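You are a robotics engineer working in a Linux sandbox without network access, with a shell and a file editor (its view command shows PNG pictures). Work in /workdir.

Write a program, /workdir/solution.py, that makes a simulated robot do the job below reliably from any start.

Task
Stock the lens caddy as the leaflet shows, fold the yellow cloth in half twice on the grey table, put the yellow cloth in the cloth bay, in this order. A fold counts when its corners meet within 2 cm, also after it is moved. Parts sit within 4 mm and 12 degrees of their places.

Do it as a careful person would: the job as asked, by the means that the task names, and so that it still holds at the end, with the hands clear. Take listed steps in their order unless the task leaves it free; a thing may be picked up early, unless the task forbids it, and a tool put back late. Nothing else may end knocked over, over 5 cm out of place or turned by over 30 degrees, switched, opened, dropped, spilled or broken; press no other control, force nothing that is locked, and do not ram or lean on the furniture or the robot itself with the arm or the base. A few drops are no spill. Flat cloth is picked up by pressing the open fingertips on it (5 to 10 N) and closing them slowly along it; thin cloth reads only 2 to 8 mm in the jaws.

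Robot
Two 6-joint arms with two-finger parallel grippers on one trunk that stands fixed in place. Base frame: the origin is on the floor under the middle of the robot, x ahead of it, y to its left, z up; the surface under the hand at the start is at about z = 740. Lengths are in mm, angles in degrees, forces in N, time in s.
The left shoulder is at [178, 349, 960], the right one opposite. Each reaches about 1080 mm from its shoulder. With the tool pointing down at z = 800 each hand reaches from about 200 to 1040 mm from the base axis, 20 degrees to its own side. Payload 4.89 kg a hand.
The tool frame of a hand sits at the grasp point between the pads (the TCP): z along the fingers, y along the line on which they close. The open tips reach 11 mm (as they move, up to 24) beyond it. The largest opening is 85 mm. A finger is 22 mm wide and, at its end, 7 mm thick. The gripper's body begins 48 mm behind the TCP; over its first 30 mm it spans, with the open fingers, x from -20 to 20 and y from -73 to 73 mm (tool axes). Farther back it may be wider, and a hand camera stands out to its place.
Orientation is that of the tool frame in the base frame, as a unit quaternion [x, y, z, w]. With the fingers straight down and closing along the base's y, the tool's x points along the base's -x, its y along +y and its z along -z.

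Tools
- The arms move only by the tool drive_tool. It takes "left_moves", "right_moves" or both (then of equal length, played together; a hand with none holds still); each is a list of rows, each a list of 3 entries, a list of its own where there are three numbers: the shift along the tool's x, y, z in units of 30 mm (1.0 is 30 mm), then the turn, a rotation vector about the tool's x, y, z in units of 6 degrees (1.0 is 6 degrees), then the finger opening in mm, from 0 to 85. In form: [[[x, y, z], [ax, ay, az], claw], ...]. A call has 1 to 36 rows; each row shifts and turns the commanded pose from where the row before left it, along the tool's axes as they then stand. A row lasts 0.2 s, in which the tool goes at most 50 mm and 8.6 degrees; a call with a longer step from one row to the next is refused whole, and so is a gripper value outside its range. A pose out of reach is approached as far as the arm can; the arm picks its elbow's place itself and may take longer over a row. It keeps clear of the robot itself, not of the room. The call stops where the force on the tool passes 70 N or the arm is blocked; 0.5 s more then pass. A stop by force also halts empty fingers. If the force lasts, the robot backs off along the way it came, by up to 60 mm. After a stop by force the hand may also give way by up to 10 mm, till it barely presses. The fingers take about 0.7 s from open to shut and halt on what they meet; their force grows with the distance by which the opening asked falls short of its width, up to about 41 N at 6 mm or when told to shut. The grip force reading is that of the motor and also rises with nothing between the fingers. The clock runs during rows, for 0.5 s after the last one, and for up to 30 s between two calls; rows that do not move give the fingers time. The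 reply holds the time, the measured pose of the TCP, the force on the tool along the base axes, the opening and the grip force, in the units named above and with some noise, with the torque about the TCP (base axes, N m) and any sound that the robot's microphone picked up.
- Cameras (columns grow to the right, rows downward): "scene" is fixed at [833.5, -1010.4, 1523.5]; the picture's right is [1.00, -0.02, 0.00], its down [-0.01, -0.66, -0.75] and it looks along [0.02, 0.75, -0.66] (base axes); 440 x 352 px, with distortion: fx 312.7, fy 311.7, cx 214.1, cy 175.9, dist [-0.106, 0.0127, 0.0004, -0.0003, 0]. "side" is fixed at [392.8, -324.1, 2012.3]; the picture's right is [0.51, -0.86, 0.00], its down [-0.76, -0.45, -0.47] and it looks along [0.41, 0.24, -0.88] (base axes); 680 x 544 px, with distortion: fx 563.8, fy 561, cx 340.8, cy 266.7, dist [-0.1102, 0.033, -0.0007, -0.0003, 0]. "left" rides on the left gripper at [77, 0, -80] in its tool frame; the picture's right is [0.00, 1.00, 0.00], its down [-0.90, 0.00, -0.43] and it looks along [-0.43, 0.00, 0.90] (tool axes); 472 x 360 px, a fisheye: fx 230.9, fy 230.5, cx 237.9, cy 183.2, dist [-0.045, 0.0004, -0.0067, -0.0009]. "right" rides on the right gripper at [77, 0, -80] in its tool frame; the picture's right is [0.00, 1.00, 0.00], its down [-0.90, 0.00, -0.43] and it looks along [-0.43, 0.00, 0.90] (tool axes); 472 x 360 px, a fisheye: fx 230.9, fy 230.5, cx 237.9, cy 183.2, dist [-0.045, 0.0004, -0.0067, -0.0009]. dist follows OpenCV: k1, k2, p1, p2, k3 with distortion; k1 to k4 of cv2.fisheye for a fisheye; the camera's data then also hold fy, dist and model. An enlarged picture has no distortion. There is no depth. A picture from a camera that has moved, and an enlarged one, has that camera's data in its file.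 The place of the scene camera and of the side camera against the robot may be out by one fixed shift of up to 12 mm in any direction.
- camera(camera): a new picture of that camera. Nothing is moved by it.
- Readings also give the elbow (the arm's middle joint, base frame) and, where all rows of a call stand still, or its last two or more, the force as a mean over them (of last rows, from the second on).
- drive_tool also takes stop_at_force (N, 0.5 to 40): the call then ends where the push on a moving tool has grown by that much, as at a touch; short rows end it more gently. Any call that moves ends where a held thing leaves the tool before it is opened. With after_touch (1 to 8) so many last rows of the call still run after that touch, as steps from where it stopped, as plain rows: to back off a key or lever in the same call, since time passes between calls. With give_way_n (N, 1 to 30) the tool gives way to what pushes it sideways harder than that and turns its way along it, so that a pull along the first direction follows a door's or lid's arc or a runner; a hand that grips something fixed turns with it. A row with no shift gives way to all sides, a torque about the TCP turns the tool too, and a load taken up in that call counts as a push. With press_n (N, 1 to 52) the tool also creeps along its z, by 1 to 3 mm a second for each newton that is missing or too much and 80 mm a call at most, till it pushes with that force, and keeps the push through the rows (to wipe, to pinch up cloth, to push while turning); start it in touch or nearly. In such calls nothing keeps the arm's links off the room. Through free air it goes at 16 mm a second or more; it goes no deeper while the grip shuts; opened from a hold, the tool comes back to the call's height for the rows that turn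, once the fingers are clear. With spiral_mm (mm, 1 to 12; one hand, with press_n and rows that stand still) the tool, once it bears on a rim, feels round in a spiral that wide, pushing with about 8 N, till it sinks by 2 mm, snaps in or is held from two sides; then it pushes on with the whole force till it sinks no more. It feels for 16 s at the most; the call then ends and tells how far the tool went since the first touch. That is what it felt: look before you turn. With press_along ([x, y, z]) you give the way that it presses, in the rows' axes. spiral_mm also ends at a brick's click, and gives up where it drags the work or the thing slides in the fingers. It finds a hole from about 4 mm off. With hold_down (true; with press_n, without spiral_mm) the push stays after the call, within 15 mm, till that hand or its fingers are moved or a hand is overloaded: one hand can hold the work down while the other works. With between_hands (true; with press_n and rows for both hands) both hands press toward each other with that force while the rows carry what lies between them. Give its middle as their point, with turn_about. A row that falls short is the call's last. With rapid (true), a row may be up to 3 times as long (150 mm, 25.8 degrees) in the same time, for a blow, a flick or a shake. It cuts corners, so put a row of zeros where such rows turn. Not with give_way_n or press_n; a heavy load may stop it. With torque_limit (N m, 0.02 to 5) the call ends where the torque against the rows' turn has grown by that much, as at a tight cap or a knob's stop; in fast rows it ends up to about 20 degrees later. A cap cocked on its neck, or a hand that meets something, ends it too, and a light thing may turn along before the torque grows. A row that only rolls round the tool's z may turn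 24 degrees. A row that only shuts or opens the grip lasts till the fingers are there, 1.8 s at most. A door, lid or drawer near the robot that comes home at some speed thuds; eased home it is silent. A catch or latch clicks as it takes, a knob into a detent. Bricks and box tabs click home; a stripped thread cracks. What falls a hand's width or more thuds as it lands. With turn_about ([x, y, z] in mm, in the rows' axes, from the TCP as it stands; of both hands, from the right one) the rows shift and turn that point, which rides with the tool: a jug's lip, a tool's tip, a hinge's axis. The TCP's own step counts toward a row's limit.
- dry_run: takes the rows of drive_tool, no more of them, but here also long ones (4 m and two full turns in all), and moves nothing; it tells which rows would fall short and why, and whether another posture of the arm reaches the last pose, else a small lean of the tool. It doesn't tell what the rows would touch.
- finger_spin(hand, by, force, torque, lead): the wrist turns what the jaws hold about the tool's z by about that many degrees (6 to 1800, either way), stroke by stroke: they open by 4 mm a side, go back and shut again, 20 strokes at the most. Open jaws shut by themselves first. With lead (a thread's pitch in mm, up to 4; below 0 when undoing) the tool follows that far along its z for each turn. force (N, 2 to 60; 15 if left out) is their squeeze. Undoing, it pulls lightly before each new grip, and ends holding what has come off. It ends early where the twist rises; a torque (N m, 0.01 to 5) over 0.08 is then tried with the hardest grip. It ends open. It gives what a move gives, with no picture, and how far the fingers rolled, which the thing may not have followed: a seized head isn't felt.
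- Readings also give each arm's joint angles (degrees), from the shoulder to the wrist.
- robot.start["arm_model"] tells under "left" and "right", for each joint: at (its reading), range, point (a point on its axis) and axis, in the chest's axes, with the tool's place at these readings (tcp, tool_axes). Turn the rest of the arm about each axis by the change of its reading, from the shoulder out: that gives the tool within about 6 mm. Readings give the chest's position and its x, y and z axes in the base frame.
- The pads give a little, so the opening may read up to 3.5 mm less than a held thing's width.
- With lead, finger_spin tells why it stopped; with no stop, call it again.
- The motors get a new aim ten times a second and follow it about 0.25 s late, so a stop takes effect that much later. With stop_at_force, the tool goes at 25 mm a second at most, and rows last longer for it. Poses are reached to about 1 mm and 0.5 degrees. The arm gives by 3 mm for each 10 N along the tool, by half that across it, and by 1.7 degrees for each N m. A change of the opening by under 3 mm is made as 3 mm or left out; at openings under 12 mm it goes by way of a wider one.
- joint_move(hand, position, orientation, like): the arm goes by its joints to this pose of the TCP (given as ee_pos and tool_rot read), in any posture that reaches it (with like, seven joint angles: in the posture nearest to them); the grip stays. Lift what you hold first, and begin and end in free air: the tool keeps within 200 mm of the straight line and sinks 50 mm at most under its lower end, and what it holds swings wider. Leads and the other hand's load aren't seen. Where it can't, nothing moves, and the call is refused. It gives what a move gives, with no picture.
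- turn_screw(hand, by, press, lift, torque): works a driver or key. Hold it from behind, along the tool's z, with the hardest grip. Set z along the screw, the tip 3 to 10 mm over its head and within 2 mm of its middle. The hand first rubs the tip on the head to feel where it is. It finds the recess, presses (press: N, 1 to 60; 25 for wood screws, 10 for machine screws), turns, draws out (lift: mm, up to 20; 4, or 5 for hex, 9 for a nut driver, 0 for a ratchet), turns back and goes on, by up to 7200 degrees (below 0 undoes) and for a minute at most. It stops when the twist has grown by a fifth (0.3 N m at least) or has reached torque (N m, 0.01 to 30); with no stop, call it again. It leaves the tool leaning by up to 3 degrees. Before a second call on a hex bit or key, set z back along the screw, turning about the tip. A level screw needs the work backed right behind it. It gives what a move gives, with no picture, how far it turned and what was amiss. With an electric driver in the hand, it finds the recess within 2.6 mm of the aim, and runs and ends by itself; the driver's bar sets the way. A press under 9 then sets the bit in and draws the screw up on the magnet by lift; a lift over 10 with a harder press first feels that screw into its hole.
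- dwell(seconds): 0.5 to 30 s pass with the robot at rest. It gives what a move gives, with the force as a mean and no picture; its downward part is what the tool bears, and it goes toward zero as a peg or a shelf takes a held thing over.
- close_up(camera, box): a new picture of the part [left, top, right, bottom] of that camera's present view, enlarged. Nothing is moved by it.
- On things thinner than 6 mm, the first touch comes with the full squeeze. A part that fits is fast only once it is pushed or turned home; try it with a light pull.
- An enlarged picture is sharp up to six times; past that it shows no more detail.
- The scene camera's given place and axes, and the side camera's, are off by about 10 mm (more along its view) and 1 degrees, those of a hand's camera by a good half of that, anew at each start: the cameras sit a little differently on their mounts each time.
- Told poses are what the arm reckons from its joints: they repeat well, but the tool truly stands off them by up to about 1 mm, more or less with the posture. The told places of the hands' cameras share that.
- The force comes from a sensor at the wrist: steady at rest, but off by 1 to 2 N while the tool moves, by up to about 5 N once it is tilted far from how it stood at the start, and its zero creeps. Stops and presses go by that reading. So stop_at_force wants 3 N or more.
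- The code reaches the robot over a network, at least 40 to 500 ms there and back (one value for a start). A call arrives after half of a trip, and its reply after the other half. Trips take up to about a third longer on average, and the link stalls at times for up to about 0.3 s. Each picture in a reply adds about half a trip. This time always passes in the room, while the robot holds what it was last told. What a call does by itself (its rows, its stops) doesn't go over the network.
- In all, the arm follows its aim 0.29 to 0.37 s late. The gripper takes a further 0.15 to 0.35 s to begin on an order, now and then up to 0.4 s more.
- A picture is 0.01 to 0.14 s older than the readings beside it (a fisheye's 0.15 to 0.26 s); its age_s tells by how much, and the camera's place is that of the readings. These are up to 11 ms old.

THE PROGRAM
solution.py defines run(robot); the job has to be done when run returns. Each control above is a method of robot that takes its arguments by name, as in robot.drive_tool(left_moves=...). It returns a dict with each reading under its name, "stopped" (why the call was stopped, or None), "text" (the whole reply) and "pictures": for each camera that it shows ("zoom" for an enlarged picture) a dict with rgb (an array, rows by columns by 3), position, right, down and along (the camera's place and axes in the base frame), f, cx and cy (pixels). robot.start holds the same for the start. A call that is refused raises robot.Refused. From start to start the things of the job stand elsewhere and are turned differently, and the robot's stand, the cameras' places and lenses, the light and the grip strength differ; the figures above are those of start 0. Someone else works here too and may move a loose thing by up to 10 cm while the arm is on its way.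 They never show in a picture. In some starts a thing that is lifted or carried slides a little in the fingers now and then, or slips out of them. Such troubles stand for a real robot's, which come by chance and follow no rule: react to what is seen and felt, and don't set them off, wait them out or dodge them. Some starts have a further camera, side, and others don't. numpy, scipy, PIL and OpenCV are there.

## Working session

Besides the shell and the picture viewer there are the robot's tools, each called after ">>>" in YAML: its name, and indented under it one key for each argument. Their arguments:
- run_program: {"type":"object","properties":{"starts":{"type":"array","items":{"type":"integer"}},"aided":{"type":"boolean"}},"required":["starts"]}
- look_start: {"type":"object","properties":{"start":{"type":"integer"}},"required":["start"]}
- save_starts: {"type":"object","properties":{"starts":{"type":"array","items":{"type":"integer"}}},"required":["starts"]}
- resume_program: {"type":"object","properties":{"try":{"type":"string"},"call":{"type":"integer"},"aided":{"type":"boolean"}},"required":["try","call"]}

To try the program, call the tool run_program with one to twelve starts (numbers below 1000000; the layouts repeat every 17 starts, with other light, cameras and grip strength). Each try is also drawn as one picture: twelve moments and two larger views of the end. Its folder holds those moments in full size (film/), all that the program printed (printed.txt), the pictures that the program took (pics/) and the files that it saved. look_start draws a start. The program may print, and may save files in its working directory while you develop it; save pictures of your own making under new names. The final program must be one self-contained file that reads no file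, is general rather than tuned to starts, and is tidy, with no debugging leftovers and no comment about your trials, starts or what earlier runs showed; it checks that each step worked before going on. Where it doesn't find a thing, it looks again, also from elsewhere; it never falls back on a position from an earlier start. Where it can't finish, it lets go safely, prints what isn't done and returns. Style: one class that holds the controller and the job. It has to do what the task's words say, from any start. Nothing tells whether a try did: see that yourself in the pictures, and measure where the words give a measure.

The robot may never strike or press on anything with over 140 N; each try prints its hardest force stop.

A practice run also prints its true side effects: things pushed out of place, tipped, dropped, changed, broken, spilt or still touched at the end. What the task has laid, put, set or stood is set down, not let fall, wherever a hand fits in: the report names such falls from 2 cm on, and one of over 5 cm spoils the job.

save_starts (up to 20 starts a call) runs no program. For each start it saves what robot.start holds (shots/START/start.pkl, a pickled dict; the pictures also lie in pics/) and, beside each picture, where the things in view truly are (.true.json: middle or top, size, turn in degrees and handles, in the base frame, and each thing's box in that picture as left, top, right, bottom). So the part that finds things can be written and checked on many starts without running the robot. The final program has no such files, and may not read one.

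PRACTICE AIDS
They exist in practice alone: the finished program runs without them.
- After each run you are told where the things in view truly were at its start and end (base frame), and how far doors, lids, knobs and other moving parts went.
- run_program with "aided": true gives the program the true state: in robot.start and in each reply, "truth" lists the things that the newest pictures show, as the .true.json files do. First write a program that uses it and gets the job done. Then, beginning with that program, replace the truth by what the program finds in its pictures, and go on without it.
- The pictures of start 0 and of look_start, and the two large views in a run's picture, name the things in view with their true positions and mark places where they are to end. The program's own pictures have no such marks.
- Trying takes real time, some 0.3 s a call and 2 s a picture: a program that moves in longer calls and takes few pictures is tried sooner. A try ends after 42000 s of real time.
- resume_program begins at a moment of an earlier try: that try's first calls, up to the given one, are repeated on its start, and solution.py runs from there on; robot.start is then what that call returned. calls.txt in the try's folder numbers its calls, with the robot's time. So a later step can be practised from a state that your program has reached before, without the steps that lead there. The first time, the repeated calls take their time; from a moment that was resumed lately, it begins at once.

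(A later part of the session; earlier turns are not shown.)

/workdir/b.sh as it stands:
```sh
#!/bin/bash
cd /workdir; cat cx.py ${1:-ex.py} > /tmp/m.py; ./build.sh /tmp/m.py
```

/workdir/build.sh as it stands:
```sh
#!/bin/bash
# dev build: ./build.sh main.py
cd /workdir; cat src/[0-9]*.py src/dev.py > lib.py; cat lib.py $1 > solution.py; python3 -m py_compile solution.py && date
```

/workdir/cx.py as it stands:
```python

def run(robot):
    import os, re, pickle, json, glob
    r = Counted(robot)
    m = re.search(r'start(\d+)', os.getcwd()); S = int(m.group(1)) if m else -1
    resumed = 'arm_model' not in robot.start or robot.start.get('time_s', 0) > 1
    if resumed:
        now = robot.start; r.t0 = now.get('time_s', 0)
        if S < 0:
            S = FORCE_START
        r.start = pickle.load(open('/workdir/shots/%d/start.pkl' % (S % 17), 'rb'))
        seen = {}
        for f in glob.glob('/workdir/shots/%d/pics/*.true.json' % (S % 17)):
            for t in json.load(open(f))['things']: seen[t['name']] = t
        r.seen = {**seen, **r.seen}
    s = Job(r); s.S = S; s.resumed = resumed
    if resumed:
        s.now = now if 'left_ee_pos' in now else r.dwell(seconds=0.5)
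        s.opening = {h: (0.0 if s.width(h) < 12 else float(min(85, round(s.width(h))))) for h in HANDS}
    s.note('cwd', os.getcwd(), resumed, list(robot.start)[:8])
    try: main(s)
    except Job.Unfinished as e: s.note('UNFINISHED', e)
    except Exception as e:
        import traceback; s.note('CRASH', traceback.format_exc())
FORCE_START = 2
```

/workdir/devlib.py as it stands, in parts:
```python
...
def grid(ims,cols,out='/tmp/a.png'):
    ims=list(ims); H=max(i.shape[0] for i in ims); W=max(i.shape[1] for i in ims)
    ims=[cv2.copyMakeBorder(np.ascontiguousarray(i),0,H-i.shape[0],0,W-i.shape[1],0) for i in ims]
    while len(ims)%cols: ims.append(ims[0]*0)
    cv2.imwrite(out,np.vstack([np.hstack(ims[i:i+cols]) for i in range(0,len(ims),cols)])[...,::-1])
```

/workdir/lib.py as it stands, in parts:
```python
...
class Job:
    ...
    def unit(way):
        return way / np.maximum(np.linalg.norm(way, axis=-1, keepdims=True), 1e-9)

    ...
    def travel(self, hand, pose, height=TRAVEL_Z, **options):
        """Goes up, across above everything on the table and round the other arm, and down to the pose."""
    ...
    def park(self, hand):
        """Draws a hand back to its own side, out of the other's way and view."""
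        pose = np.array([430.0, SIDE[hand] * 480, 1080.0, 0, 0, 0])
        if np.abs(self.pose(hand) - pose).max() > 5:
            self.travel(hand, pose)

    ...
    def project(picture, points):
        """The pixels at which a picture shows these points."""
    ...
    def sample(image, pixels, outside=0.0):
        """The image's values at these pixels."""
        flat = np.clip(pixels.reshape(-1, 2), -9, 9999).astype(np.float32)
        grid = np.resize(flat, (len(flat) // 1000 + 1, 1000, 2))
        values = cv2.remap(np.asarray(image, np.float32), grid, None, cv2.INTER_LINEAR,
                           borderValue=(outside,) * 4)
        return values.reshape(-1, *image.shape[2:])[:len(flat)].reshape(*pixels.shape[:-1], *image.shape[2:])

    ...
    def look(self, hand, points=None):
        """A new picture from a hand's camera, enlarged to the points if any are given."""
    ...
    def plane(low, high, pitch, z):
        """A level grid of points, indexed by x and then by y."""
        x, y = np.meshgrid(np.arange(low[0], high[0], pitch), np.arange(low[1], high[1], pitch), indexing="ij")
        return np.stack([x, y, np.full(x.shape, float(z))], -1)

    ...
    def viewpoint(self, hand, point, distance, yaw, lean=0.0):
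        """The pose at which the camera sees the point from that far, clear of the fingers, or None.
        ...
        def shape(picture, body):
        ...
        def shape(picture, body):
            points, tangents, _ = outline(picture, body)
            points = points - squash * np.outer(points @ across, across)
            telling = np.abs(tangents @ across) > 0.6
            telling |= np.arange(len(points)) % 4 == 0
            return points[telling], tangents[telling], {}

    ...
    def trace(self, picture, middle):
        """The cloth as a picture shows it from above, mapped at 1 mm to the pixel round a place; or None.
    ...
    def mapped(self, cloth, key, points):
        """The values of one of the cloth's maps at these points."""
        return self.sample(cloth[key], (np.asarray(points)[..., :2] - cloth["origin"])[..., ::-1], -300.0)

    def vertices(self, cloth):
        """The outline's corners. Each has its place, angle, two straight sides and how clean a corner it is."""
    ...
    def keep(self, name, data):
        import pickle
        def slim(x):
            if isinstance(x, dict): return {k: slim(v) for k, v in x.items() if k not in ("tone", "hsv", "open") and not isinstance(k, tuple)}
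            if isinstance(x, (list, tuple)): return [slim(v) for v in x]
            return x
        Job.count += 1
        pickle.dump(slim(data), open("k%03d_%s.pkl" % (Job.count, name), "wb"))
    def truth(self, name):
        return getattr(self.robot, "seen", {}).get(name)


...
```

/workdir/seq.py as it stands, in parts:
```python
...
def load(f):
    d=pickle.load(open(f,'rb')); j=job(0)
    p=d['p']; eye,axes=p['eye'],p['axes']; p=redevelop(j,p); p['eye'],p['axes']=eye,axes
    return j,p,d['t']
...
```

```bash
cd /workdir && ls runs/033_start1 runs/034_start1 | head -60; cat mock.py; cat ed.py; cat seq.py; cut -c1-220 runs/033_start1/log.txt; which gcc cc g++ clang; python3 -c "import numba" 
```

```text
runs/033_start1:
calls.txt
film
film.png
k001_cloth.pkl
k009_cloth.pkl
log.txt
n002_hang_scene.jpg
n003_free.jpg
n004_free.jpg
n005_apex_scene.jpg
n006_free.jpg
n007_free.jpg
n008_apex_scene.jpg
n010_free_scene.jpg
n011_free_side.jpg
pics
printed.txt
solution.py
state_369.6.pkl
state_386.8.pkl

runs/034_start1:
calls.txt
film
film.png
k001_cloth.pkl
log.txt
n002_free_scene.jpg
n003_free_side.jpg
pics
printed.txt
solution.py
state_391.0.pkl
from devlib import *
import json, time
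class Mock:
    Refused=Exception
    def __init__(s,n):
        s.start=dict(pickle.load(open(f'/workdir/shots/{n%17}/start.pkl','rb'))); T={}
        for f in glob.glob(f'/workdir/shots/{n%17}/pics/*.true.json'):
            t=json.load(open(f)); t=t if isinstance(t,list) else t.get('things',t)
            for x in t: T[x['name']]=x
        s.seen=T; s.now=dict(s.start); s.calls=0; s.job=None; s.worst=[99,99,99]
    def drive_tool(s,**k):
        s.calls+=1; now=dict(s.now,stopped=None,text='')
        n=len(k.get('left_moves') or k['right_moves']); assert 1<=n<=36
        for i in range(n):
            for h in HANDS:
                if h+'_moves' in k:
                    assert len(k[h+'_moves'])==n
                    d,a,g=k[h+'_moves'][i]; assert np.linalg.norm(d)*30<=50 and np.linalg.norm(a)*6<=8.6,(d,a)
                    R=Rotation.from_quat(now[h+'_tool_rot']); now[h+'_ee_pos']=now[h+'_ee_pos']+R.apply(np.array(d)*30.); now[h+'_tool_rot']=(R*Rotation.from_rotvec(np.array(a)*6.,degrees=True)).as_quat(); now[h+'_gripper_width']=max(g,1.5)
            j=s.job; P={h:j.pose_of(h,now[h+'_ee_pos'],Rotation.from_quat(now[h+'_tool_rot'])) for h in HANDS}; B={h:j.limbs(h,P[h]) for h in HANDS}
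            s.worst=np.minimum(s.worst,[j.apart(*B.values()),min(j.apart(b,j.clutter) for b in B.values()),min(j.spare_reach(h,P[h]) for h in HANDS)])
            now['time_s']+=.2
            if k.get('stop_at_force')==3.5 and np.linalg.norm(now['left_ee_pos']-now['right_ee_pos'])>225: now['stopped']='force'; break
        now['time_s']+=.8; s.now=now; return now
def mjob(n,verbose=False,stocked=True):
    r=Mock(n); j=Job(r); r.job=j
    j.note=(lambda *a,**k:print(*[np.round(x,1) if isinstance(x,(float,np.ndarray)) else x for x in a])) if verbose else (lambda *a,**k:None); j.keep=lambda *a,**k:None
    if stocked:
        cd=r.seen['lens caddy']
        for nm,p in PARTS.items(): r.seen[nm]=dict(centre=np.array(cd['centre'])+j.turn(cd['yaw']).apply([*p['hole'][:2],0]))
    j.dev_setup(); j.unshifted=lambda *a:True; j.dev_hang=j.dev_laid=lambda:None; j.park('left'); j.park('right'); r.worst=[99,99,99]
    return j
def synth(j,poly):
    poly=np.array(poly,float)[:,:2]; mid=np.r_[poly.mean(0),742.]; g=j.plane(mid-280,mid+280,1.,742)
    m=np.zeros(g.shape[:2],np.uint8); cv2.fillPoly(m,[np.round(poly-g[0,0,:2])[:,::-1].astype(np.int32)],1); m=m>0
    o=np.concatenate([np.linspace(a,b,int(np.linalg.norm(a-b)),endpoint=False) for a,b in zip(poly,np.roll(poly,-1,0))])
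    return dict(origin=g[0,0,:2],depth=ndimage.distance_transform_edt(m)-ndimage.distance_transform_edt(~m),rough=0.*m,outline=o,middle=g[m].mean(0),area=m.sum()/62500,whole=True)
def spy(j):
    u=j.unpinch
    def f(): j.last=(j.hold(),j.facing); u()
    j.unpinch=f
def laid(j,pts):
    (m,sp),h=j.last; return m[:2]+j.turn(h).apply(np.c_[pts,np.zeros(len(pts))])[:,:2]
if __name__=='__main__':
  for n in map(int,sys.argv[2:]):
    j=mjob(n,sys.argv[1]=='v'); spy(j); t=time.time(); out=[]
    def rep(tag): (m,sp),h=j.last; out.append('%s %s h%d w%s'%(tag,m[:2].astype(int),h,np.array(j.robot.worst).astype(int))); j.robot.worst=[99,99,99]
    c=np.array(j.robot.seen['yellow cloth']['centre'])[:2]
    j.shake_out(synth(j,c+[[0,-120],[35,-80],[35,40],[0,110],[-35,40],[-35,-80]]),[]); rep('one')
    j.shake_out(synth(j,laid(j,[[20,0],[-225,80],[-260,30],[-330,0],[-260,-40],[-200,-60]])),[]); rep('two')
    j.shake_out(synth(j,laid(j,[[15,125],[-235,125],[-235,-125],[-100,-125],[15,-60]])),[]); rep('two')
    cl=synth(j,laid(j,[[15,125],[-235,125],[-235,-125],[15,-125]])); middle,sides,_=j.rectangle(cl)
    j.fold(cl,[np.array([middle+d,middle-d]) for d in sides],125,(45,135)); rep('f1')
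    cl=synth(j,laid(j,[[10,125],[-115,125],[-115,-125],[10,-125]])); middle,sides,_=j.rectangle(cl)
    j.fold(cl,[np.array([middle+sides[0],middle-sides[0]])],125,(90,)); rep('f2')
    print(n,j.table[0].astype(int),'cpu %d sim %d'%(time.time()-t,j.now['time_s']),*out,sep=' | ')
import re
def sub(f,a,b):
    f='/workdir/src/'+f; s=open(f).read(); assert s.count(a)==1,(f,a,s.count(a)); open(f,'w').write(s.replace(a,b))
def cut(name):
    """remove a method from whichever file has it; returns (file, position)"""
    import glob
    for f in glob.glob('/workdir/src/[0-9]*.py'):
        s=open(f).read(); m=re.search(r'(    @staticmethod\n)?    def '+name+r'\(.*?\n\n(?=    (def |@|# -)|\Z)',s,re.S)
        if m: open(f,'w').write(s[:m.start()]+s[m.end():]); return f,m.start()
    raise KeyError(name)
def put(name,text):
    f,i=cut(name); s=open(f).read(); open(f,'w').write(s[:i]+text.strip('\n')+'\n\n'+s[i:])
from devlib import *
import re,os
def load(f):
    d=pickle.load(open(f,'rb')); j=job(0)
    p=d['p']; eye,axes=p['eye'],p['axes']; p=redevelop(j,p); p['eye'],p['axes']=eye,axes
    return j,p,d['t']
def tiles(d,T=250,size=400,sel=None):
    log=open(d+'/log.txt').read(); out=[]
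    fs=sorted(glob.glob(d+'/k*_cloth.pkl'))
    parts=re.split(r'CL (?:STATE|FOLD|CARRY)',log)[1:]
    for i,f in enumerate(fs):
        if sel and not sel(i,len(fs)): continue
        j,p,t=load(f); mid=np.r_[t['centre'][:2],742.]
        g=j.plane(mid-size/2,mid+size/2,size/T,742.); im=np.clip(j.sample(p['tone'],j.project(p,g))*175,0,255).astype(np.uint8).copy()
        P=lambda q:tuple(int(round(v)) for v in ((np.array(q[:2])-g[0,0,:2])*T/size)[::-1])
        for k,q in enumerate(t['own_corners']): cv2.circle(im,P(q),2,(255,0,0),-1); cv2.putText(im,'abcd'[k],P(np.array(q)+[-3,3,0]),0,.4,(200,0,0),1,cv2.LINE_AA)
        if i<len(parts):
            m=re.search(r'pinched (.*)',parts[i])
            if m:
                for h,pose,w in re.findall(r'(left|right) (\[\S*\]) \S* (\S+)',m.group(1)):
                    pose=np.array(eval(pose)); R=j.attitude(pose)
                    for sg in (1,-1): cv2.line(im,P(pose[:3]+R.apply([11,sg*20,23])),P(pose[:3]+R.apply([-11,sg*20,23])),(0,0,255) if h=='left' else (0,130,0),2)
                    cv2.putText(im,w[:3],P(pose[:3]+[6,-14,0]),0,.38,(0,0,0),1,cv2.LINE_AA)
            m=re.search(r'stretched (\d+)',parts[i])
            if m: cv2.putText(im,'s'+m.group(1),(3,T-5),0,.45,(0,0,160),1,cv2.LINE_AA)
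        cv2.putText(im,'%s.%d'%(d.split('start')[-1],i),(3,13),0,.45,(0,0,200),1,cv2.LINE_AA); out.append(im)
    return out
if __name__=='__main__':
    run,cols=sys.argv[1],int(sys.argv[2]); ims=[]
    for s in sys.argv[3:]:
        t=tiles(f'runs/{run}_start{s}')[:cols]; ims+=t+[t[0]*0]*(cols-len(t))
    grid(ims,cols)
    0  328.2 c0  cwd /workdir/runs/033_start1 True ['stopped', 'text', 'time_s', 'left_ee_pos', 'left_tool_rot', 'left_force', 'left_mean force', 'left_moment']
    0  328.2 c0  LOADED /workdir/runs/023_start1/state_328.2.pkl
    8  331.6 c3  CL STATE 0 [[710, -277, 741], [475, -244, 741], [490, 0, 749], [729, -31, 741]] 753.00 0.89 sides [247.0,237.0,245.0,241.0] diag [354.0,331.0]
    8  331.6 c3  rect [603.2,-141.3] [15.5,124.3] [127.0,-15.8] 0.91
    8  331.6 c3  fold plan [np.float64(20.59567505504077), np.float64(0.552144771361256), np.float64(17.286812462043184), np.float64(19.84134783985037)] [506.2,-29.6,764.4,-3.3,0.0,0.0] [495.3,-218.6,764.4,-3.3,0.0,0.0]
   44  348.1 c9  pinched left [505.7,-45.8,765.1,-3.4,-0.1,-0.0] [-0.5,-16.2,0.7] 2.20 right [497.5,-202.5,765.2,-3.6,0.3,0.0] [2.2,16.1,0.8] 2.20
   52  349.3 c10  lay plan 29.52 (array([ 613., -164.,  754.]), np.float64(224.99999999999997), np.float64(156.78703888120694))
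   52  349.3 c10  CL taken [[710, -278, 741], [475, -207, 741], [487, -37, 742], [729, -30, 741]] 766.00 0.82 sides [249.0,245.0,170.0,242.0] diag [328.0,310.0]
   95  356.1 c11  CL hang [[642, -316, 801], [602, -295, 976], [484, -178, 976], [494, -137, 788]] 1001.00 0.23 sides [233.0,181.0,166.0,193.0] diag [273.0,268.0]
   95  356.1 c11  widths 2.20 2.20
   97  356.1 c12 n002 hang_scene
  134  361.9 c14 n003 free
  137  361.9 c15 n004 free
  137  361.9 c15  CL look [[732, -241, 742], [713, -178, 829], [598, -60, 830], [555, -70, 743]] 854.00 0.43 sides [246.0,109.0,165.0,98.0] diag [242.0,210.0]
  137  361.9 c15  free corners [557.6,-70.5] [731.2,-238.8] err [-2.6,0.5,3.0] [0.8,-2.2,2.0]
  140  361.9 c16 n005 apex_scene
  140  361.9 c16  target [(array([ 655.55984936, -143.1443433 ,  754.        ]), np.float64(225.87890988863828), np.float64(156.78703888120694))] planned (array([ 613., -164.,  754.]), np.float64(224.99999999999997), np.
  165  365.9 c18 n006 free
  168  365.9 c19 n007 free
  168  365.9 c19  CL look [[731, -242, 742], [705, -216, 746], [578, -104, 754], [556, -69, 743]] 783.00 0.45 sides [246.0,37.0,170.0,43.0] diag [206.0,209.0]
  168  365.9 c19  free corners [557.9,-69.4] [731.5,-240.9] err [-1.9,0.4,3.0] [-0.5,-1.1,2.0]
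  171  365.9 c20 n008 apex_scene
  184  368.4 c21  CL placed [[733, -243, 742], [713, -219, 742], [579, -95, 745], [556, -69, 743]] 774.00 0.45 sides [248.0,31.0,183.0,35.0] diag [214.0,217.0]
  184  368.4 c21  tips [600.9,-88.7,750.5] [711.1,-198.2,750.0]
  193  369.6 c22  SAVED
  206  371.0 c23  stop stopped in row 2 (right hand): the force on the tool changed by as much as was asked; the commanded pose now l
  206  371.0 c23  CL touch [[733, -243, 742], [713, -220, 743], [578, -95, 743], [556, -70, 743]] 773.00 0.45 sides [248.0,30.0,184.0,33.0] diag [214.0,217.0]
  228  374.0 c24  released at [587.9,-75.5,764.1,45.0,0.0,-0.5] [718.1,-216.6,765.6,45.5,23.9,-0.0]
  228  374.0 c24  CL opened [[736, -247, 740], [731, -241, 741], [558, -76, 745], [551, -65, 742]] 770.00 0.48 sides [260.0,8.0,239.0,13.0] diag [247.0,252.0]
  259  384.4 c30  CL STATE 1 [[717, -221, 742], [680, -213, 743], [515, -40, 742], [515, -70, 743]] 768.00 0.50 sides [252.0,38.0,239.0,30.0] diag [271.0,218.0]
  260  384.4 c31 n010 free_scene
  262  384.4 c32 n011 free_side
  264  386.8 c33  SAVEDwhich: no gcc in (/usr/local/sbin:/usr/local/bin:/usr/sbin:/usr/bin:/sbin:/bin)
which: no cc in (/usr/local/sbin:/usr/local/bin:/usr/sbin:/usr/bin:/sbin:/bin)
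which: no g++ in (/usr/local/sbin:/usr/local/bin:/usr/sbin:/usr/bin:/sbin:/bin)
which: no clang in (/usr/local/sbin:/usr/local/bin:/usr/sbin:/usr/bin:/sbin:/bin)
Traceback (most recent call last):
  File "<string>", line 1, in <module>
    import numba
ModuleNotFoundError: No module named 'numba'
```

```bash
cd /workdir && grep -n "def fold" -A 34 runs/033_start1/solution.py; grep -n "def main" -A 14 runs/034_start1/solution.py; cat devlib.py; cat runs/034_start1/log.txt | cut -c1-200
```

```text
1741:    def fold(self, cloth, edges, grip, lines):
1742-        """Folds the cloth in half. Returns the place near which it then lies.
1743-
1744-        It is lifted by the corners of one of the edges, its free half is laid out on the table,
1745-        and the held corners are brought forward onto the free ones.
1746-        """
1747-        plans = [(*self.plan_edge(corners, back, grip), corners, back) for corners, back in edges]
1748-        cost, poses, slides, corners, back = min(plans, key=lambda plan: plan[0])
1749-        self.note("fold plan", [p[0] for p in plans], *(poses or {}).values())
1750-        near = cloth["middle"]
1751-        if poses is not None and self.pinch(cloth, poses, self.heading(-back), grip["opening"], slides):
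1752-            middle, span = self.hold()
1753-            gathered = grip["opening"] * grip["slide"][0]
1754-            ear, half = grip["place"][0] - gathered / 2, (CLOTH - gathered) / 2
1755-            arm, side = half - ear, np.linalg.norm(corners[0] - corners[1]) / 2 + 5
1756-            path = [(half + 65, half + arm + 15), (half + 25, half + arm - 10), (15, arm + 12), (-20, arm + 5), (0.25 * arm, 0.95 * arm), (arm, 14)]
1757-            stations = self.plan_lay(self.footprint((ear + 30, side), (ear - 0.6 * CLOTH, side)),
1758-                                     [(ahead - arm, up) for ahead, up in path], span,
1759-                                     lambda heading: min(self.off_line(heading, line) for line in lines) / 3)
1760-            peel = [(middle + np.r_[aback * back, up], self.facing, span) for aback, up in ((100, 130), (130, half + arm + 10))]
1761-            self.cl("taken")
1762-            if stations is not None and self.bring(*peel, stations[0], step=28.0, rest=8) and self.dev_hang() and self.bring(*stations[1:5], step=16.0, rest=2):
1763-                free = self.free_corners(35)
1764-                self.note("target", self.over_corners(free, ear, span, (0, 14)), "planned", stations[-1], np.linalg.norm(free[1] - free[0]))
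1765-                self.bring(*self.over_corners(free, ear, span, (-0.25 * arm, 0.65 * arm), (6, 26)), step=12.0, rest=2)
1766-                free = self.free_corners(-25)
1767-                self.bring(*self.over_corners(free, ear, span, (5, 19), (0, 10)), step=6.0)
1768-                self.cl("placed"); self.note("tips", self.tips("left"), self.tips("right"))
1769-        if self.pinched:
1770-            near = self.hold()[0] - self.turn(self.facing).apply([50, 0, 0])
1771-            self.save(); self.unpinch(grip["release"])
1772-        return near
1773-
1774-    # DEV ONLY
1775-    logf = None
1967:def main(s):
1968-    s.load(); hands = list(s.pinched); s.cl('placed')
1969-    s.move({hand: [s.raised(s.pose(hand), TABLE_Z + 3 - s.tips(hand)[2])] for hand in hands}, step=4.0, stop_at_force=4)
1970-    o = 32 + MORE
1971-    s.gather(np.r_[0, 0, 0, np.linspace(12, o, int(o / 5)), o, o], FORCE); s.cl('opened'); s.note(s.now['left_force'], s.now['right_force'])
1972-    s.gather(np.r_[o, o, o, o, o], 1.5); s.cl('eased'); s.note(s.now['left_force'], s.now['right_force'])
1973-    s.move({h: [s.raised(s.pose(h), 3)] for h in hands}, step=0.6); s.cl('up3'); s.note(s.now['left_force'], s.now['right_force'])
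1974-    s.move({h: [s.raised(s.pose(h), 30)] for h in hands}, step=8.); s.cl('up30'); middle = s.hold()[0]; s.pinched = {}
1975-    s.move({hand: [s.outside(hand, s.pose(hand), middle, HOVER - 30)] for hand in hands}, step=25.0)
1976-    cloth, q = s.view('1'); s.shot('free', s.truth('yellow cloth')['centre'], 300); s.save()
import pickle,glob,sys
from lib import *
np.set_printoptions(precision=2,suppress=True,linewidth=200)
def job(s=0):
    class R: Refused=Exception
    r=R(); r.start=pickle.load(open(f'/workdir/shots/{s%17}/start.pkl','rb')); j=Job(r); j.note=lambda *a,**k:None; j.keep=lambda *a,**k:None; return j
def redevelop(j,pic,opening=85,mount=None):
    h=pic['hand']
    if mount is not None: j.mount[h]=np.array(mount)
    A=np.array([pic['right'],pic['down'],pic['along']]).T
    A0=np.array([[0,1,0],[-.9031,0,-.4294],[-.4294,0,.9031]]).T
    R=Rotation.from_matrix(A@A0.T); p=pic['position']-R.apply(CAMERA_PLACE)
    y,pi,ro=(R*FINGERS_DOWN.inv()).as_euler('ZYX',degrees=True); j.skews[h]=[]
    return j.develop(h,{k:v for k,v in pic.items() if k not in ('eye','axes')},np.r_[p,y,-pi,ro],pic.get('opening',opening))
def draw(j,pic,shape,body,k=1):
    im=cv2.resize(pic['rgb'],None,fx=k,fy=k,interpolation=cv2.INTER_CUBIC); pts,_,_=shape(pic,body)
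    for u in (j.project(pic,body[0]+body[1].apply(pts))+.5)*k-.5: cv2.circle(im,(int(u[0]*16),int(u[1]*16)),14,(255,0,255),-1,cv2.LINE_AA,4)
    return im
def grid(ims,cols,out='/tmp/a.png'):
    ims=list(ims); H=max(i.shape[0] for i in ims); W=max(i.shape[1] for i in ims)
    ims=[cv2.copyMakeBorder(np.ascontiguousarray(i),0,H-i.shape[0],0,W-i.shape[1],0) for i in ims]
    while len(ims)%cols: ims.append(ims[0]*0)
    cv2.imwrite(out,np.vstack([np.hstack(ims[i:i+cols]) for i in range(0,len(ims),cols)])[...,::-1])
    0  369.6 c0  cwd /workdir/runs/034_start1 True ['stopped', 'text', 'time_s', 'left_ee_pos', 'left_tool_rot', 'left_force', 'left_mean force', 'left_moment']
    0  369.6 c0  LOADED /workdir/runs/033_start1/state_369.6.pkl
    0  369.6 c0  CL placed [[733, -243, 742], [714, -219, 742], [579, -94, 745], [555, -69, 743]] 774.00 0.45 sides [249.0,31.0,184.0,35.0] diag [214.0,219.0]
   12  371.0 c1  stop stopped in row 2 (right hand): the force on the tool changed by as much as was asked; the commanded pose now l
   36  374.3 c2  CL opened [[734, -244, 740], [732, -244, 741], [557, -77, 741], [549, -63, 743]] 769.00 0.47 sides [259.0,2.0,242.0,16.0] diag [243.0,257.0]
   36  374.3 c2  [0.4, -0.7, 4.3] [-1.4, 0.5, 5.7]
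   50  376.1 c3  CL eased [[734, -244, 740], [732, -244, 741], [557, -77, 741], [549, -63, 742]] 769.00 0.47 sides [259.0,2.0,242.0,16.0] diag [243.0,257.0]
   50  376.1 c3  [-0.1, -0.1, 1.3] [-0.1, 0.4, 1.7]
   61  377.9 c4  CL up3 [[732, -244, 741], [731, -241, 742], [556, -77, 744], [550, -64, 743]] 770.00 0.47 sides [256.0,3.0,240.0,14.0] diag [243.0,253.0]
   61  377.9 c4  [-0.7, 0.6, 0.2] [0.4, 0.2, 0.1]
   67  379.5 c5  CL up30 [[732, -244, 741], [731, -241, 742], [556, -78, 743], [550, -64, 743]] 770.00 0.47 sides [256.0,3.0,239.0,15.0] diag [242.0,253.0]
   88  388.5 c10  CL STATE 1 [[732, -244, 741], [731, -241, 742], [556, -78, 743], [550, -64, 743]] 770.00 0.47 sides [256.0,3.0,239.0,15.0] diag [242.0,253.0]
   89  388.5 c11 n002 free_scene
   90  388.5 c12 n003 free_side
   92  391.0 c13  SAVED
```

```bash
cd /workdir && cat > t21.py <<'EOF'
from seq import *
rows=[]
for f in sorted(glob.glob('runs/0[12]*/k*_cloth.pkl')):
    try: j,p,t=load(f)
    except Exception as e: continue
    c=j.trace(p,np.r_[t['centre'][:2],742.])
    if c is None: continue
    q=np.array(t['own_corners'],float); V=j.vertices(c)
    for v in V:
        d=np.linalg.norm(q[:,:2]-v['place'],axis=1); far=np.linalg.norm(c['outline']-v['place'],axis=1).max()
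        rows.append((f[5:],d.min(),d.argmin(),v['angle'],v['rough'],*sorted(v['runs']),v['clean'],far,np.linalg.norm(v['place']-c['middle'][:2]),c['area']))
pickle.dump(rows,open('/tmp/rows.pkl','wb')); print(len(rows),len({r[0] for r in rows}))
A=np.array([r[1:] for r in rows]); y=A[:,0]<18
for name,col,edges in (('angle',2,[0,45,60,75,85,95,105,120,146]),('rough',3,[0,.008,.012,.016,.022,.03,.045,1]),('runmin',4,[0,20,35,50,80,150,300]),('clean',6,[0,.02,.1,.2,.4,.6,1.1]),('far',7,[0,180,220,250,280,310,400]),('cdist',8,[0,70,100,130,160,300])):
    print(name,' '.join('%g:%d/%d'%(a,y[(A[:,col]>=a)&(A[:,col]<b)].sum(),((A[:,col]>=a)&(A[:,col]<b)).sum()) for a,b in zip(edges,edges[1:])))
EOF
time python3 t21.py
```

```text
463 97
angle 0:10/12 45:8/10 60:20/28 75:35/60 85:76/112 95:29/74 105:12/51 120:18/79
rough 0:27/58 0.008:25/54 0.012:32/64 0.016:34/69 0.022:34/67 0.03:36/73 0.045:31/78
runmin 0:7/14 20:42/82 35:38/102 50:31/68 80:40/111 150:61/86
clean 0:68/172 0.02:30/76 0.1:19/36 0.2:22/49 0.4:28/50 0.6:52/80
far 0:20/53 180:19/56 220:27/83 250:35/95 280:53/90 310:65/86
cdist 0:9/24 70:27/86 100:28/111 130:101/176 160:54/66
real	0m14.162s
user	0m23.786s
sys	0m0.408s
```

```bash
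cd /workdir && cat > t21.py <<'EOF'
from seq import *
rows=[]; tilesT=[]; tilesF=[]
for f in sorted(glob.glob('runs/0[12]*/k*_cloth.pkl')):
    try: j,p,t=load(f)
    except Exception as e: continue
    if t['lies_open']>.44 and int(f[5:8])>21: continue
    c=j.trace(p,np.r_[t['centre'][:2],742.])
    if c is None: continue
    q=np.array(t['own_corners'],float); V=j.vertices(c); o=c['outline']
    tang=j.unit(np.roll(o,-4,0)-np.roll(o,4,0)); n=tang[:,::-1]*[1,-1]; n*=np.sign(np.mean(j.mapped(c,'depth',o+4*n)))
    c['red']=np.log(c['tone'][...,0]+.05); offs=np.arange(-20,21,1.)
    prof=j.mapped(c,'red',o[:,None]+offs[:,None]*n[:,None])
    for v in V:
        d=np.linalg.norm(q[:,:2]-v['place'],axis=1); far=np.linalg.norm(c['outline']-v['place'],axis=1).max()
        i=np.linalg.norm(o-v['place'],axis=1).argmin(); P=[prof[(i+s*np.arange(14,36))%len(o)].mean(0) for s in (1,-1)]
        rows.append((f[5:],d.min(),d.argmin(),v['angle'],v['rough'],*sorted(v['runs']),v['clean'],far,np.linalg.norm(v['place']-c['middle'][:2]),c['area'],*P[0],*P[1]))
        bis=j.unit(v['ways'][0]+v['ways'][1]); g=j.plane((-20,-45),(70,45),.75,0)[...,:2]@np.array([bis,[-bis[1],bis[0]]])+v['place']
        im=np.clip(j.sample(p['tone'],j.project(p,np.dstack([g,np.full(g.shape[:2],742.)])))*175,0,255).astype(np.uint8)
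        if v['angle']<112: (tilesT if d.min()<14 else tilesF if d.min()>25 else []).append(im)
pickle.dump(rows,open('/tmp/rows.pkl','wb')); print(len(rows),len({r[0] for r in rows}))
rng=np.random.default_rng(0); grid([tilesT[i] for i in rng.permutation(len(tilesT))[:52]]+[tilesT[0]*0]*13+[tilesF[i] for i in rng.permutation(len(tilesF))[:52]],13)
A=np.array([r[1:] for r in rows]); y=A[:,0]<18; P=A[:,10:].reshape(len(A),2,41)
F={'angle':A[:,2],'rough':A[:,3],'runmin':A[:,4],'runmax':A[:,5],'far':A[:,7],'cdist':A[:,8]}
for nm,a,b in (('shadow',(15,18),(0,4)),('shadow2',(10,15),(0,4)),('rim',(22,25),(29,33)),('rim2',(25,28),(32,36))):
    x=P[...,a[0]:a[1]].mean(-1)-P[...,b[0]:b[1]].mean(-1); F[nm+'min']=x.min(1); F[nm+'max']=x.max(1); F[nm+'mean']=x.mean(1)
from scipy.stats import rankdata
for k,x in F.items(): r=rankdata(x); print(k,'AUC %.2f'%((r[y].mean()-(y.sum()+1)/2)/(~y).sum()),end='; ')
EOF
time python3 t21.py
```

```text
423 87
angle AUC 0.30; rough AUC 0.49; runmin AUC 0.53; runmax AUC 0.57; far AUC 0.66; cdist AUC 0.68; shadowmin AUC 0.67; shadowmax AUC 0.62; shadowmean AUC 0.64; shadow2min AUC 0.70; shadow2max AUC 0.65; shadow2mean AUC 0.68; rimmin AUC 0.57; rimmax AUC 0.48; rimmean AUC 0.53; rim2min AUC 0.54; rim2max AUC 0.48; rim2mean AUC 0.51; 
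real	0m13.260s
user	0m22.410s
sys	0m0.419s
```

View /tmp/a.png

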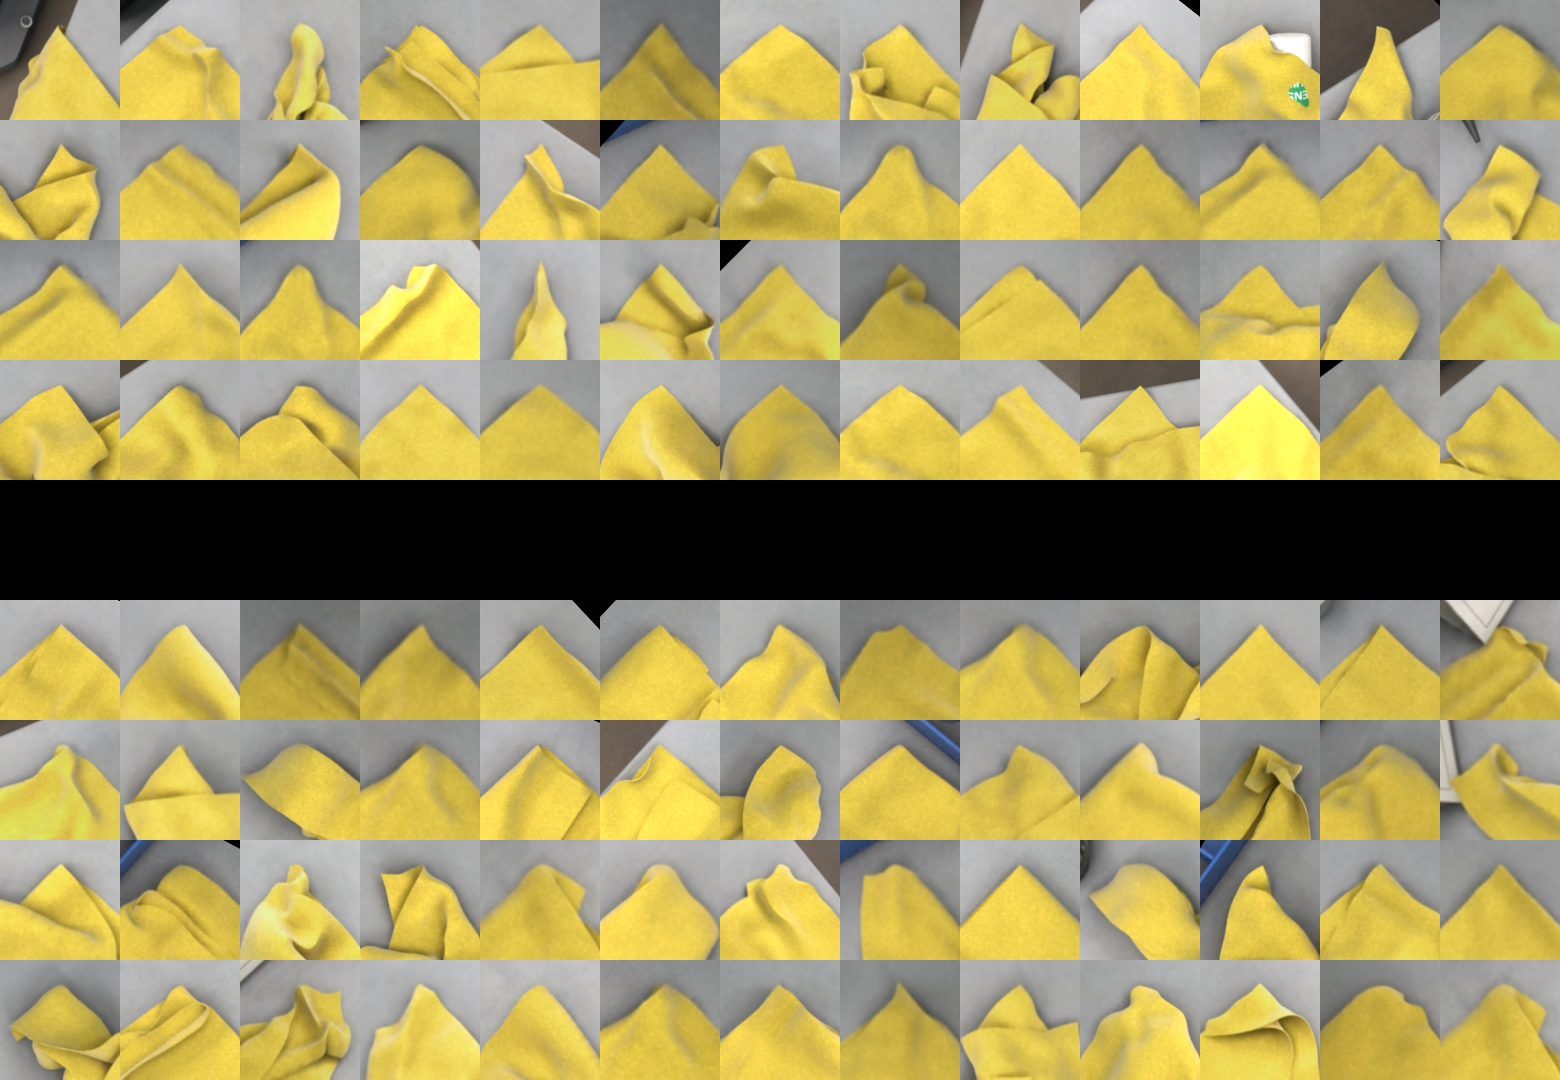

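```bash
cd /workdir && cat > t22.py <<'EOF'
import pickle,numpy as np
from scipy.optimize import minimize
from scipy.stats import rankdata
rows=pickle.load(open('/tmp/rows.pkl','rb')); A=np.array([r[1:] for r in rows]); y=(A[:,0]<20)*1.; P=A[:,10:].reshape(len(A),2,41)
sh=(P[...,10:15].mean(-1)-P[...,0:4].mean(-1))
F={'obtuse':np.maximum(0,A[:,2]-85)/10,'acute':np.maximum(0,85-A[:,2])/10,'rough':A[:,3]*100,'runmin':np.minimum(A[:,4],150)/100,'far':A[:,7]/100,'cdist':A[:,8]/100,'shmin':sh.min(1)*100,'shmax':sh.max(1)*100,'area':A[:,9],'diag':(A[:,7]>300)*1.}
print(np.percentile(F['shmin'],[5,25,50,75,95]))
def fit(keys):
    X=np.c_[np.ones(len(y)),np.array([F[k] for k in keys]).T]
    w=minimize(lambda w:np.sum(np.logaddexp(0,X@w)-y*(X@w))+.05*w[1:]@w[1:],np.zeros(X.shape[1])).x; z=X@w; r=rankdata(z)
    print(dict(zip(['1']+keys,w.round(2).tolist())),'AUC %.3f acc %.2f'%((r[y>0].mean()-(y.sum()+1)/2)/(y==0).sum(),((z>0)==y).mean()))
fit(list(F)); fit(['obtuse','cdist','shmin']); fit(['obtuse','acute','cdist','shmin']); fit(['obtuse','acute','far','shmin']);fit(['obtuse','acute','far','shmin','area']); fit(['obtuse','acute','far','area'])
EOF
python3 t22.py
```

```text
[-18.71113379 -10.83777445  -7.15634646  -3.60024497  -0.54169824]
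{'1': 1.68, 'obtuse': -0.26, 'acute': 0.57, 'rough': -0.14, 'runmin': -0.75, 'far': 0.81, 'cdist': -2.36, 'shmin': 0.09, 'shmax': -0.02, 'area': 1.56, 'diag': 0.97} AUC 0.779 acc 0.75
{'1': -0.37, 'obtuse': -0.19, 'cdist': 0.87, 'shmin': 0.06} AUC 0.739 acc 0.68
{'1': -0.02, 'obtuse': -0.14, 'acute': 0.42, 'cdist': 0.53, 'shmin': 0.08} AUC 0.760 acc 0.73
{'1': -0.55, 'obtuse': -0.15, 'acute': 0.43, 'far': 0.45, 'shmin': 0.08} AUC 0.760 acc 0.69
{'1': -0.25, 'obtuse': -0.16, 'acute': 0.46, 'far': 0.16, 'shmin': 0.08, 'area': 0.88} AUC 0.759 acc 0.72
{'1': -1.18, 'obtuse': -0.2, 'acute': 0.34, 'far': 0.29, 'area': 1.17} AUC 0.722 acc 0.68
```

```bash
cd /workdir && cat > e12.py <<'EOF'
def main(s):
    s.dev_setup(); s.park('left'); mid = np.r_[s.truth('yellow cloth')['centre'][:2], 742.]
    for dist in (370, 290):
        pose = s.viewpoint('right', mid, dist, 0); pics = []
        for dy in (-60, 0, 60):
            p = pose + [0, dy, 0, 0, 0, 0]
            s.travel('right', p, rest=2)
            pics.append(s.look('right', mid + [[-135, -135, 0], [135, 135, 0], [-135, 135, 0], [135, -135, 0]]))
        s.keep('stereo', dict(p=pics, t=s.truth('yellow cloth')))
EOF
./b.sh e12.py
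```

```text
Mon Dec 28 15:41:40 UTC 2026
```

>>> run_program:
  starts: [0,2,4,8,10,14]
  aided: true

```text
start 0: the program ran to its end; ended at 18 s after 13 calls; force stops 0; side effects: none; picture: runs/039_start0/film.png
truly, at the start (base frame, mm): lens caddy middle [888.0, 132.0, 754.0], turned -106.0 degrees; spare lens middle [679.0, 311.0, 761.0], turned 109.0 degrees; air blower middle [642.0, 235.0, 789.0], turned 8.0 degrees; wipes tin middle [851.0, 449.0, 768.0], turned 130.0 degrees; lens fluid bottle middle [952.0, 482.0, 780.0], turned 16.0 degrees; swab tube middle [1010.0, 310.0, 778.0], turned 74.0 degrees; lens brush middle [784.0, 340.0, 778.0], turned 14.0 degrees; inspection torch middle [857.0, 318.0, 777.0], turned 77.0 degrees; yellow cloth middle [820.0, -127.0, 756.0], its own corners [[799.0, -12.0, 742.0], [812.0, -98.0, 741.0], [911.0, -201.0, 741.0], [759.0, -139.0, 741.0]], 26% lying open; grey table top [849.0, -55.0, 740.0], turned -90.0 degrees; cloth bay top [955.0, 113.0, 744.0], turned -106.0 degrees
truly, at the end (base frame, mm): lens caddy middle [888.0, 132.0, 754.0], turned -106.0 degrees; spare lens middle [679.0, 311.0, 761.0], turned 109.0 degrees; air blower middle [642.0, 235.0, 789.0], turned 8.0 degrees; wipes tin middle [851.0, 449.0, 768.0], turned 130.0 degrees; lens fluid bottle middle [952.0, 482.0, 780.0], turned 16.0 degrees; swab tube middle [1010.0, 310.0, 778.0], turned 74.0 degrees; lens brush middle [784.0, 340.0, 778.0], turned 14.0 degrees; inspection torch middle [857.0, 318.0, 777.0], turned 77.0 degrees; yellow cloth middle [820.0, -127.0, 756.0], its own corners [[799.0, -12.0, 742.0], [812.0, -98.0, 741.0], [911.0, -201.0, 741.0], [759.0, -139.0, 741.0]], 26% lying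 open; grey table top [849.0, -55.0, 740.0], turned -90.0 degrees; cloth bay top [955.0, 113.0, 744.0], turned -106.0 degrees; leaflet middle [990.0, -433.0, 873.0], turned -91.0 degrees

start 2: the program ran to its end; ended at 15 s after 13 calls; force stops 0; side effects: none; picture: runs/039_start2/film.png
truly, at the start (base frame, mm): lens caddy middle [814.0, 152.0, 754.0], turned -91.0 degrees; spare lens middle [566.0, 1.0, 761.0], turned -147.0 degrees; air blower middle [735.0, -4.0, 789.0], turned 119.0 degrees; wipes tin middle [647.0, 381.0, 768.0], turned -11.0 degrees; lens fluid bottle middle [581.0, 194.0, 780.0], turned -120.0 degrees; swab tube middle [595.0, 300.0, 778.0], turned -64.0 degrees; lens brush middle [785.0, 368.0, 778.0], turned -169.0 degrees; inspection torch middle [861.0, 303.0, 777.0], turned -105.0 degrees; yellow cloth middle [665.0, -258.0, 756.0], its own corners [[654.0, -147.0, 743.0], [656.0, -233.0, 741.0], [717.0, -368.0, 743.0], [676.0, -225.0, 764.0]], 25% lying open; grey table top [749.0, -155.0, 740.0], turned -90.0 degrees; cloth bay top [883.0, 150.0, 744.0], turned -91.0 degrees; leaflet middle [893.0, -525.0, 873.0], turned -90.0 degrees
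truly, at the end (base frame, mm): lens caddy middle [814.0, 152.0, 754.0], turned -91.0 degrees; spare lens middle [566.0, 1.0, 761.0], turned -147.0 degrees; air blower middle [735.0, -4.0, 789.0], turned 119.0 degrees; wipes tin middle [647.0, 381.0, 768.0], turned -11.0 degrees; lens fluid bottle middle [581.0, 194.0, 780.0], turned -120.0 degrees; swab tube middle [595.0, 300.0, 778.0], turned -64.0 degrees; lens brush middle [785.0, 368.0, 778.0], turned -169.0 degrees; inspection torch middle [861.0, 303.0, 777.0], turned -105.0 degrees; yellow cloth middle [665.0, -258.0, 756.0], its own corners [[654.0, -147.0, 743.0], [656.0, -233.0, 741.0], [717.0, -368.0, 743.0], [676.0, -225.0, 764.0]], 25% lying open; grey table top [749.0, -155.0, 740.0], turned -90.0 degrees; cloth bay top [883.0, 150.0, 744.0], turned -91.0 degrees; leaflet middle [893.0, -525.0, 873.0], turned -90.0 degrees

start 4: the program ran to its end; ended at 21 s after 13 calls; force stops 0; side effects: none; picture: runs/039_start4/film.png
truly, at the start (base frame, mm): lens caddy middle [705.0, 203.0, 754.0], turned -89.0 degrees; spare lens middle [494.0, 17.0, 761.0], turned -1.0 degrees; air blower middle [477.0, 405.0, 789.0], turned 8.0 degrees; wipes tin middle [457.0, 327.0, 768.0], turned 104.0 degrees; lens fluid bottle middle [596.0, -21.0, 780.0], turned 26.0 degrees; swab tube middle [589.0, 65.0, 778.0], turned 51.0 degrees; lens brush middle [448.0, 172.0, 778.0], turned -138.0 degrees; inspection torch middle [513.0, 321.0, 777.0], turned -152.0 degrees; yellow cloth middle [551.0, -170.0, 754.0], its own corners [[542.0, -52.0, 743.0], [558.0, -146.0, 741.0], [599.0, -256.0, 741.0], [588.0, -156.0, 741.0]], 30% lying open; grey table top [649.0, -105.0, 740.0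], turned -90.0 degrees; cloth bay top [774.0, 203.0, 744.0], turned -89.0 degrees; leaflet middle [793.0, -475.0, 873.0], turned -90.0 degrees
truly, at the end (base frame, mm): lens caddy middle [705.0, 203.0, 754.0], turned -89.0 degrees; spare lens middle [494.0, 17.0, 761.0], turned -1.0 degrees; air blower middle [477.0, 405.0, 789.0], turned 8.0 degrees; wipes tin middle [457.0, 327.0, 768.0], turned 104.0 degrees; lens fluid bottle middle [596.0, -21.0, 780.0], turned 26.0 degrees; swab tube middle [589.0, 65.0, 778.0], turned 51.0 degrees; lens brush middle [448.0, 172.0, 778.0], turned -138.0 degrees; inspection torch middle [513.0, 321.0, 777.0], turned -152.0 degrees; yellow cloth middle [551.0, -170.0, 754.0], its own corners [[542.0, -52.0, 743.0], [558.0, -146.0, 741.0], [599.0, -256.0, 741.0], [588.0, -156.0, 741.0]], 30% lying open; grey table top [649.0, -105.0, 740.0], turned -90.0 degrees; cloth bay top [774.0, 203.0, 744.0], turned -89.0 degrees; leaflet middle [793.0, -475.0, 873.0], turned -90.0 degrees

start 8: the program ran to its end; ended at 15 s after 13 calls; force stops 0; side effects: none; picture: runs/039_start8/film.png
truly, at the start (base frame, mm): lens caddy middle [745.0, 207.0, 754.0], turned -112.0 degrees; spare lens middle [653.0, 470.0, 761.0], turned 121.0 degrees; air blower middle [486.0, 166.0, 789.0], turned -125.0 degrees; wipes tin middle [543.0, 401.0, 768.0], turned 8.0 degrees; lens fluid bottle middle [775.0, 454.0, 780.0], turned 23.0 degrees; swab tube middle [502.0, 342.0, 778.0], turned 29.0 degrees; lens brush middle [866.0, 416.0, 778.0], turned -115.0 degrees; inspection torch middle [492.0, 289.0, 777.0], turned 46.0 degrees; yellow cloth middle [603.0, -133.0, 758.0], its own corners [[613.0, -10.0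, 742.0], [615.0, -103.0, 741.0], [648.0, -240.0, 741.0], [520.0, -163.0, 741.0]], 25% lying open; grey table top [699.0, -55.0, 740.0], turned -90.0 degrees; cloth bay top [809.0, 181.0, 744.0], turned -112.0 degrees; leaflet middle [843.0, -425.0, 873.0], turned -90.0 degrees
truly, at the end (base frame, mm): lens caddy middle [745.0, 207.0, 754.0], turned -112.0 degrees; spare lens middle [653.0, 470.0, 761.0], turned 121.0 degrees; air blower middle [486.0, 166.0, 789.0], turned -125.0 degrees; wipes tin middle [543.0, 401.0, 768.0], turned 8.0 degrees; lens fluid bottle middle [775.0, 454.0, 780.0], turned 23.0 degrees; swab tube middle [502.0, 342.0, 778.0], turned 29.0 degrees; lens brush middle [866.0, 416.0, 778.0], turned -115.0 degrees; inspection torch middle [492.0, 289.0, 777.0], turned 46.0 degrees; yellow cloth middle [603.0, -133.0, 758.0], its own corners [[613.0, -10.0, 742.0], [615.0, -103.0, 741.0], [648.0, -240.0, 741.0], [520.0, -163.0, 741.0]], 25% lying open; grey table top [699.0, -55.0, 740.0], turned -90.0 degrees; cloth bay top [809.0, 181.0, 744.0], turned -112.0 degrees; leaflet middle [843.0, -425.0, 873.0], turned -90.0 degrees

start 10: the program ran to its end; ended at 17 s after 13 calls; force stops 0; side effects: none; picture: runs/039_start10/film.png
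truly, at the start (base frame, mm): lens caddy middle [810.0, 168.0, 754.0], turned -91.0 degrees; spare lens middle [570.0, -39.0, 761.0], turned -64.0 degrees; air blower middle [569.0, 117.0, 789.0], turned 112.0 degrees; wipes tin middle [643.0, 316.0, 768.0], turned -83.0 degrees; lens fluid bottle middle [573.0, 295.0, 780.0], turned -93.0 degrees; swab tube middle [794.0, 305.0, 778.0], turned -14.0 degrees; lens brush middle [850.0, 316.0, 778.0], turned -38.0 degrees; inspection torch middle [705.0, 337.0, 777.0], turned 134.0 degrees; yellow cloth middle [666.0, -228.0, 755.0], its own corners [[668.0, -102.0, 741.0], [694.0, -197.0, 741.0], [715.0, -318.0, 741.0], [608.0, -253.0, 767.0]], 23% lying open; grey table top [749.0, -155.0, 740.0], turned -90.0 degrees; cloth bay top [879.0, 166.0, 744.0], turned -91.0 degrees
truly, at the end (base frame, mm): lens caddy middle [810.0, 168.0, 754.0], turned -91.0 degrees; spare lens middle [570.0, -39.0, 761.0], turned -64.0 degrees; air blower middle [569.0, 117.0, 789.0], turned 112.0 degrees; wipes tin middle [643.0, 316.0, 768.0], turned -83.0 degrees; lens fluid bottle middle [573.0, 295.0, 780.0], turned -93.0 degrees; swab tube middle [794.0, 305.0, 778.0], turned -14.0 degrees; lens brush middle [850.0, 316.0, 778.0], turned -38.0 degrees; inspection torch middle [705.0, 337.0, 777.0], turned 134.0 degrees; yellow cloth middle [666.0, -228.0, 755.0], its own corners [[668.0, -102.0, 741.0], [694.0, -197.0, 741.0], [715.0, -318.0, 741.0], [608.0, -253.0, 767.0]], 23% lying open; grey table top [749.0, -155.0, 740.0], turned -90.0 degrees; cloth bay top [879.0, 166.0, 744.0], turned -91.0 degrees; leaflet middle [893.0, -525.0, 873.0], turned -90.0 degrees

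start 14: the program ran to its end; ended at 18 s after 13 calls; force stops 0; side effects: none; picture: runs/039_start14/film.png
truly, at the start (base frame, mm): lens caddy middle [804.0, 162.0, 754.0], turned -87.0 degrees; spare lens middle [812.0, -44.0, 761.0], turned -108.0 degrees; air blower middle [720.0, 374.0, 789.0], turned 106.0 degrees; wipes tin middle [624.0, 15.0, 768.0], turned -72.0 degrees; lens fluid bottle middle [725.0, 303.0, 780.0], turned 89.0 degrees; swab tube middle [870.0, 364.0, 778.0], turned 82.0 degrees; lens brush middle [971.0, 359.0, 778.0], turned -106.0 degrees; inspection torch middle [601.0, 266.0, 777.0], turned -4.0 degrees; yellow cloth middle [731.0, -234.0, 753.0], its own corners [[719.0, -114.0, 742.0], [738.0, -202.0, 741.0], [779.0, -333.0, 741.0], [797.0, -212.0, 742.0]], 31% lying open; grey table top [799.0, -155.0, 740.0], turned -90.0 degrees; cloth bay top [873.0, 166.0, 744.0], turned -87.0 degrees
truly, at the end (base frame, mm): lens caddy middle [804.0, 162.0, 754.0], turned -87.0 degrees; spare lens middle [812.0, -44.0, 761.0], turned -108.0 degrees; air blower middle [720.0, 374.0, 789.0], turned 106.0 degrees; wipes tin middle [624.0, 15.0, 768.0], turned -72.0 degrees; lens fluid bottle middle [725.0, 303.0, 780.0], turned 89.0 degrees; swab tube middle [870.0, 364.0, 778.0], turned 82.0 degrees; lens brush middle [971.0, 359.0, 778.0], turned -106.0 degrees; inspection torch middle [601.0, 266.0, 777.0], turned -4.0 degrees; yellow cloth middle [731.0, -234.0, 753.0], its own corners [[719.0, -114.0, 742.0], [738.0, -202.0, 741.0], [779.0, -333.0, 741.0], [797.0, -212.0, 742.0]], 31% lying open; grey table top [799.0, -155.0, 740.0], turned -90.0 degrees; cloth bay top [873.0, 166.0, 744.0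], turned -87.0 degrees; leaflet middle [943.0, -525.0, 873.0], turned -90.0 degrees
```

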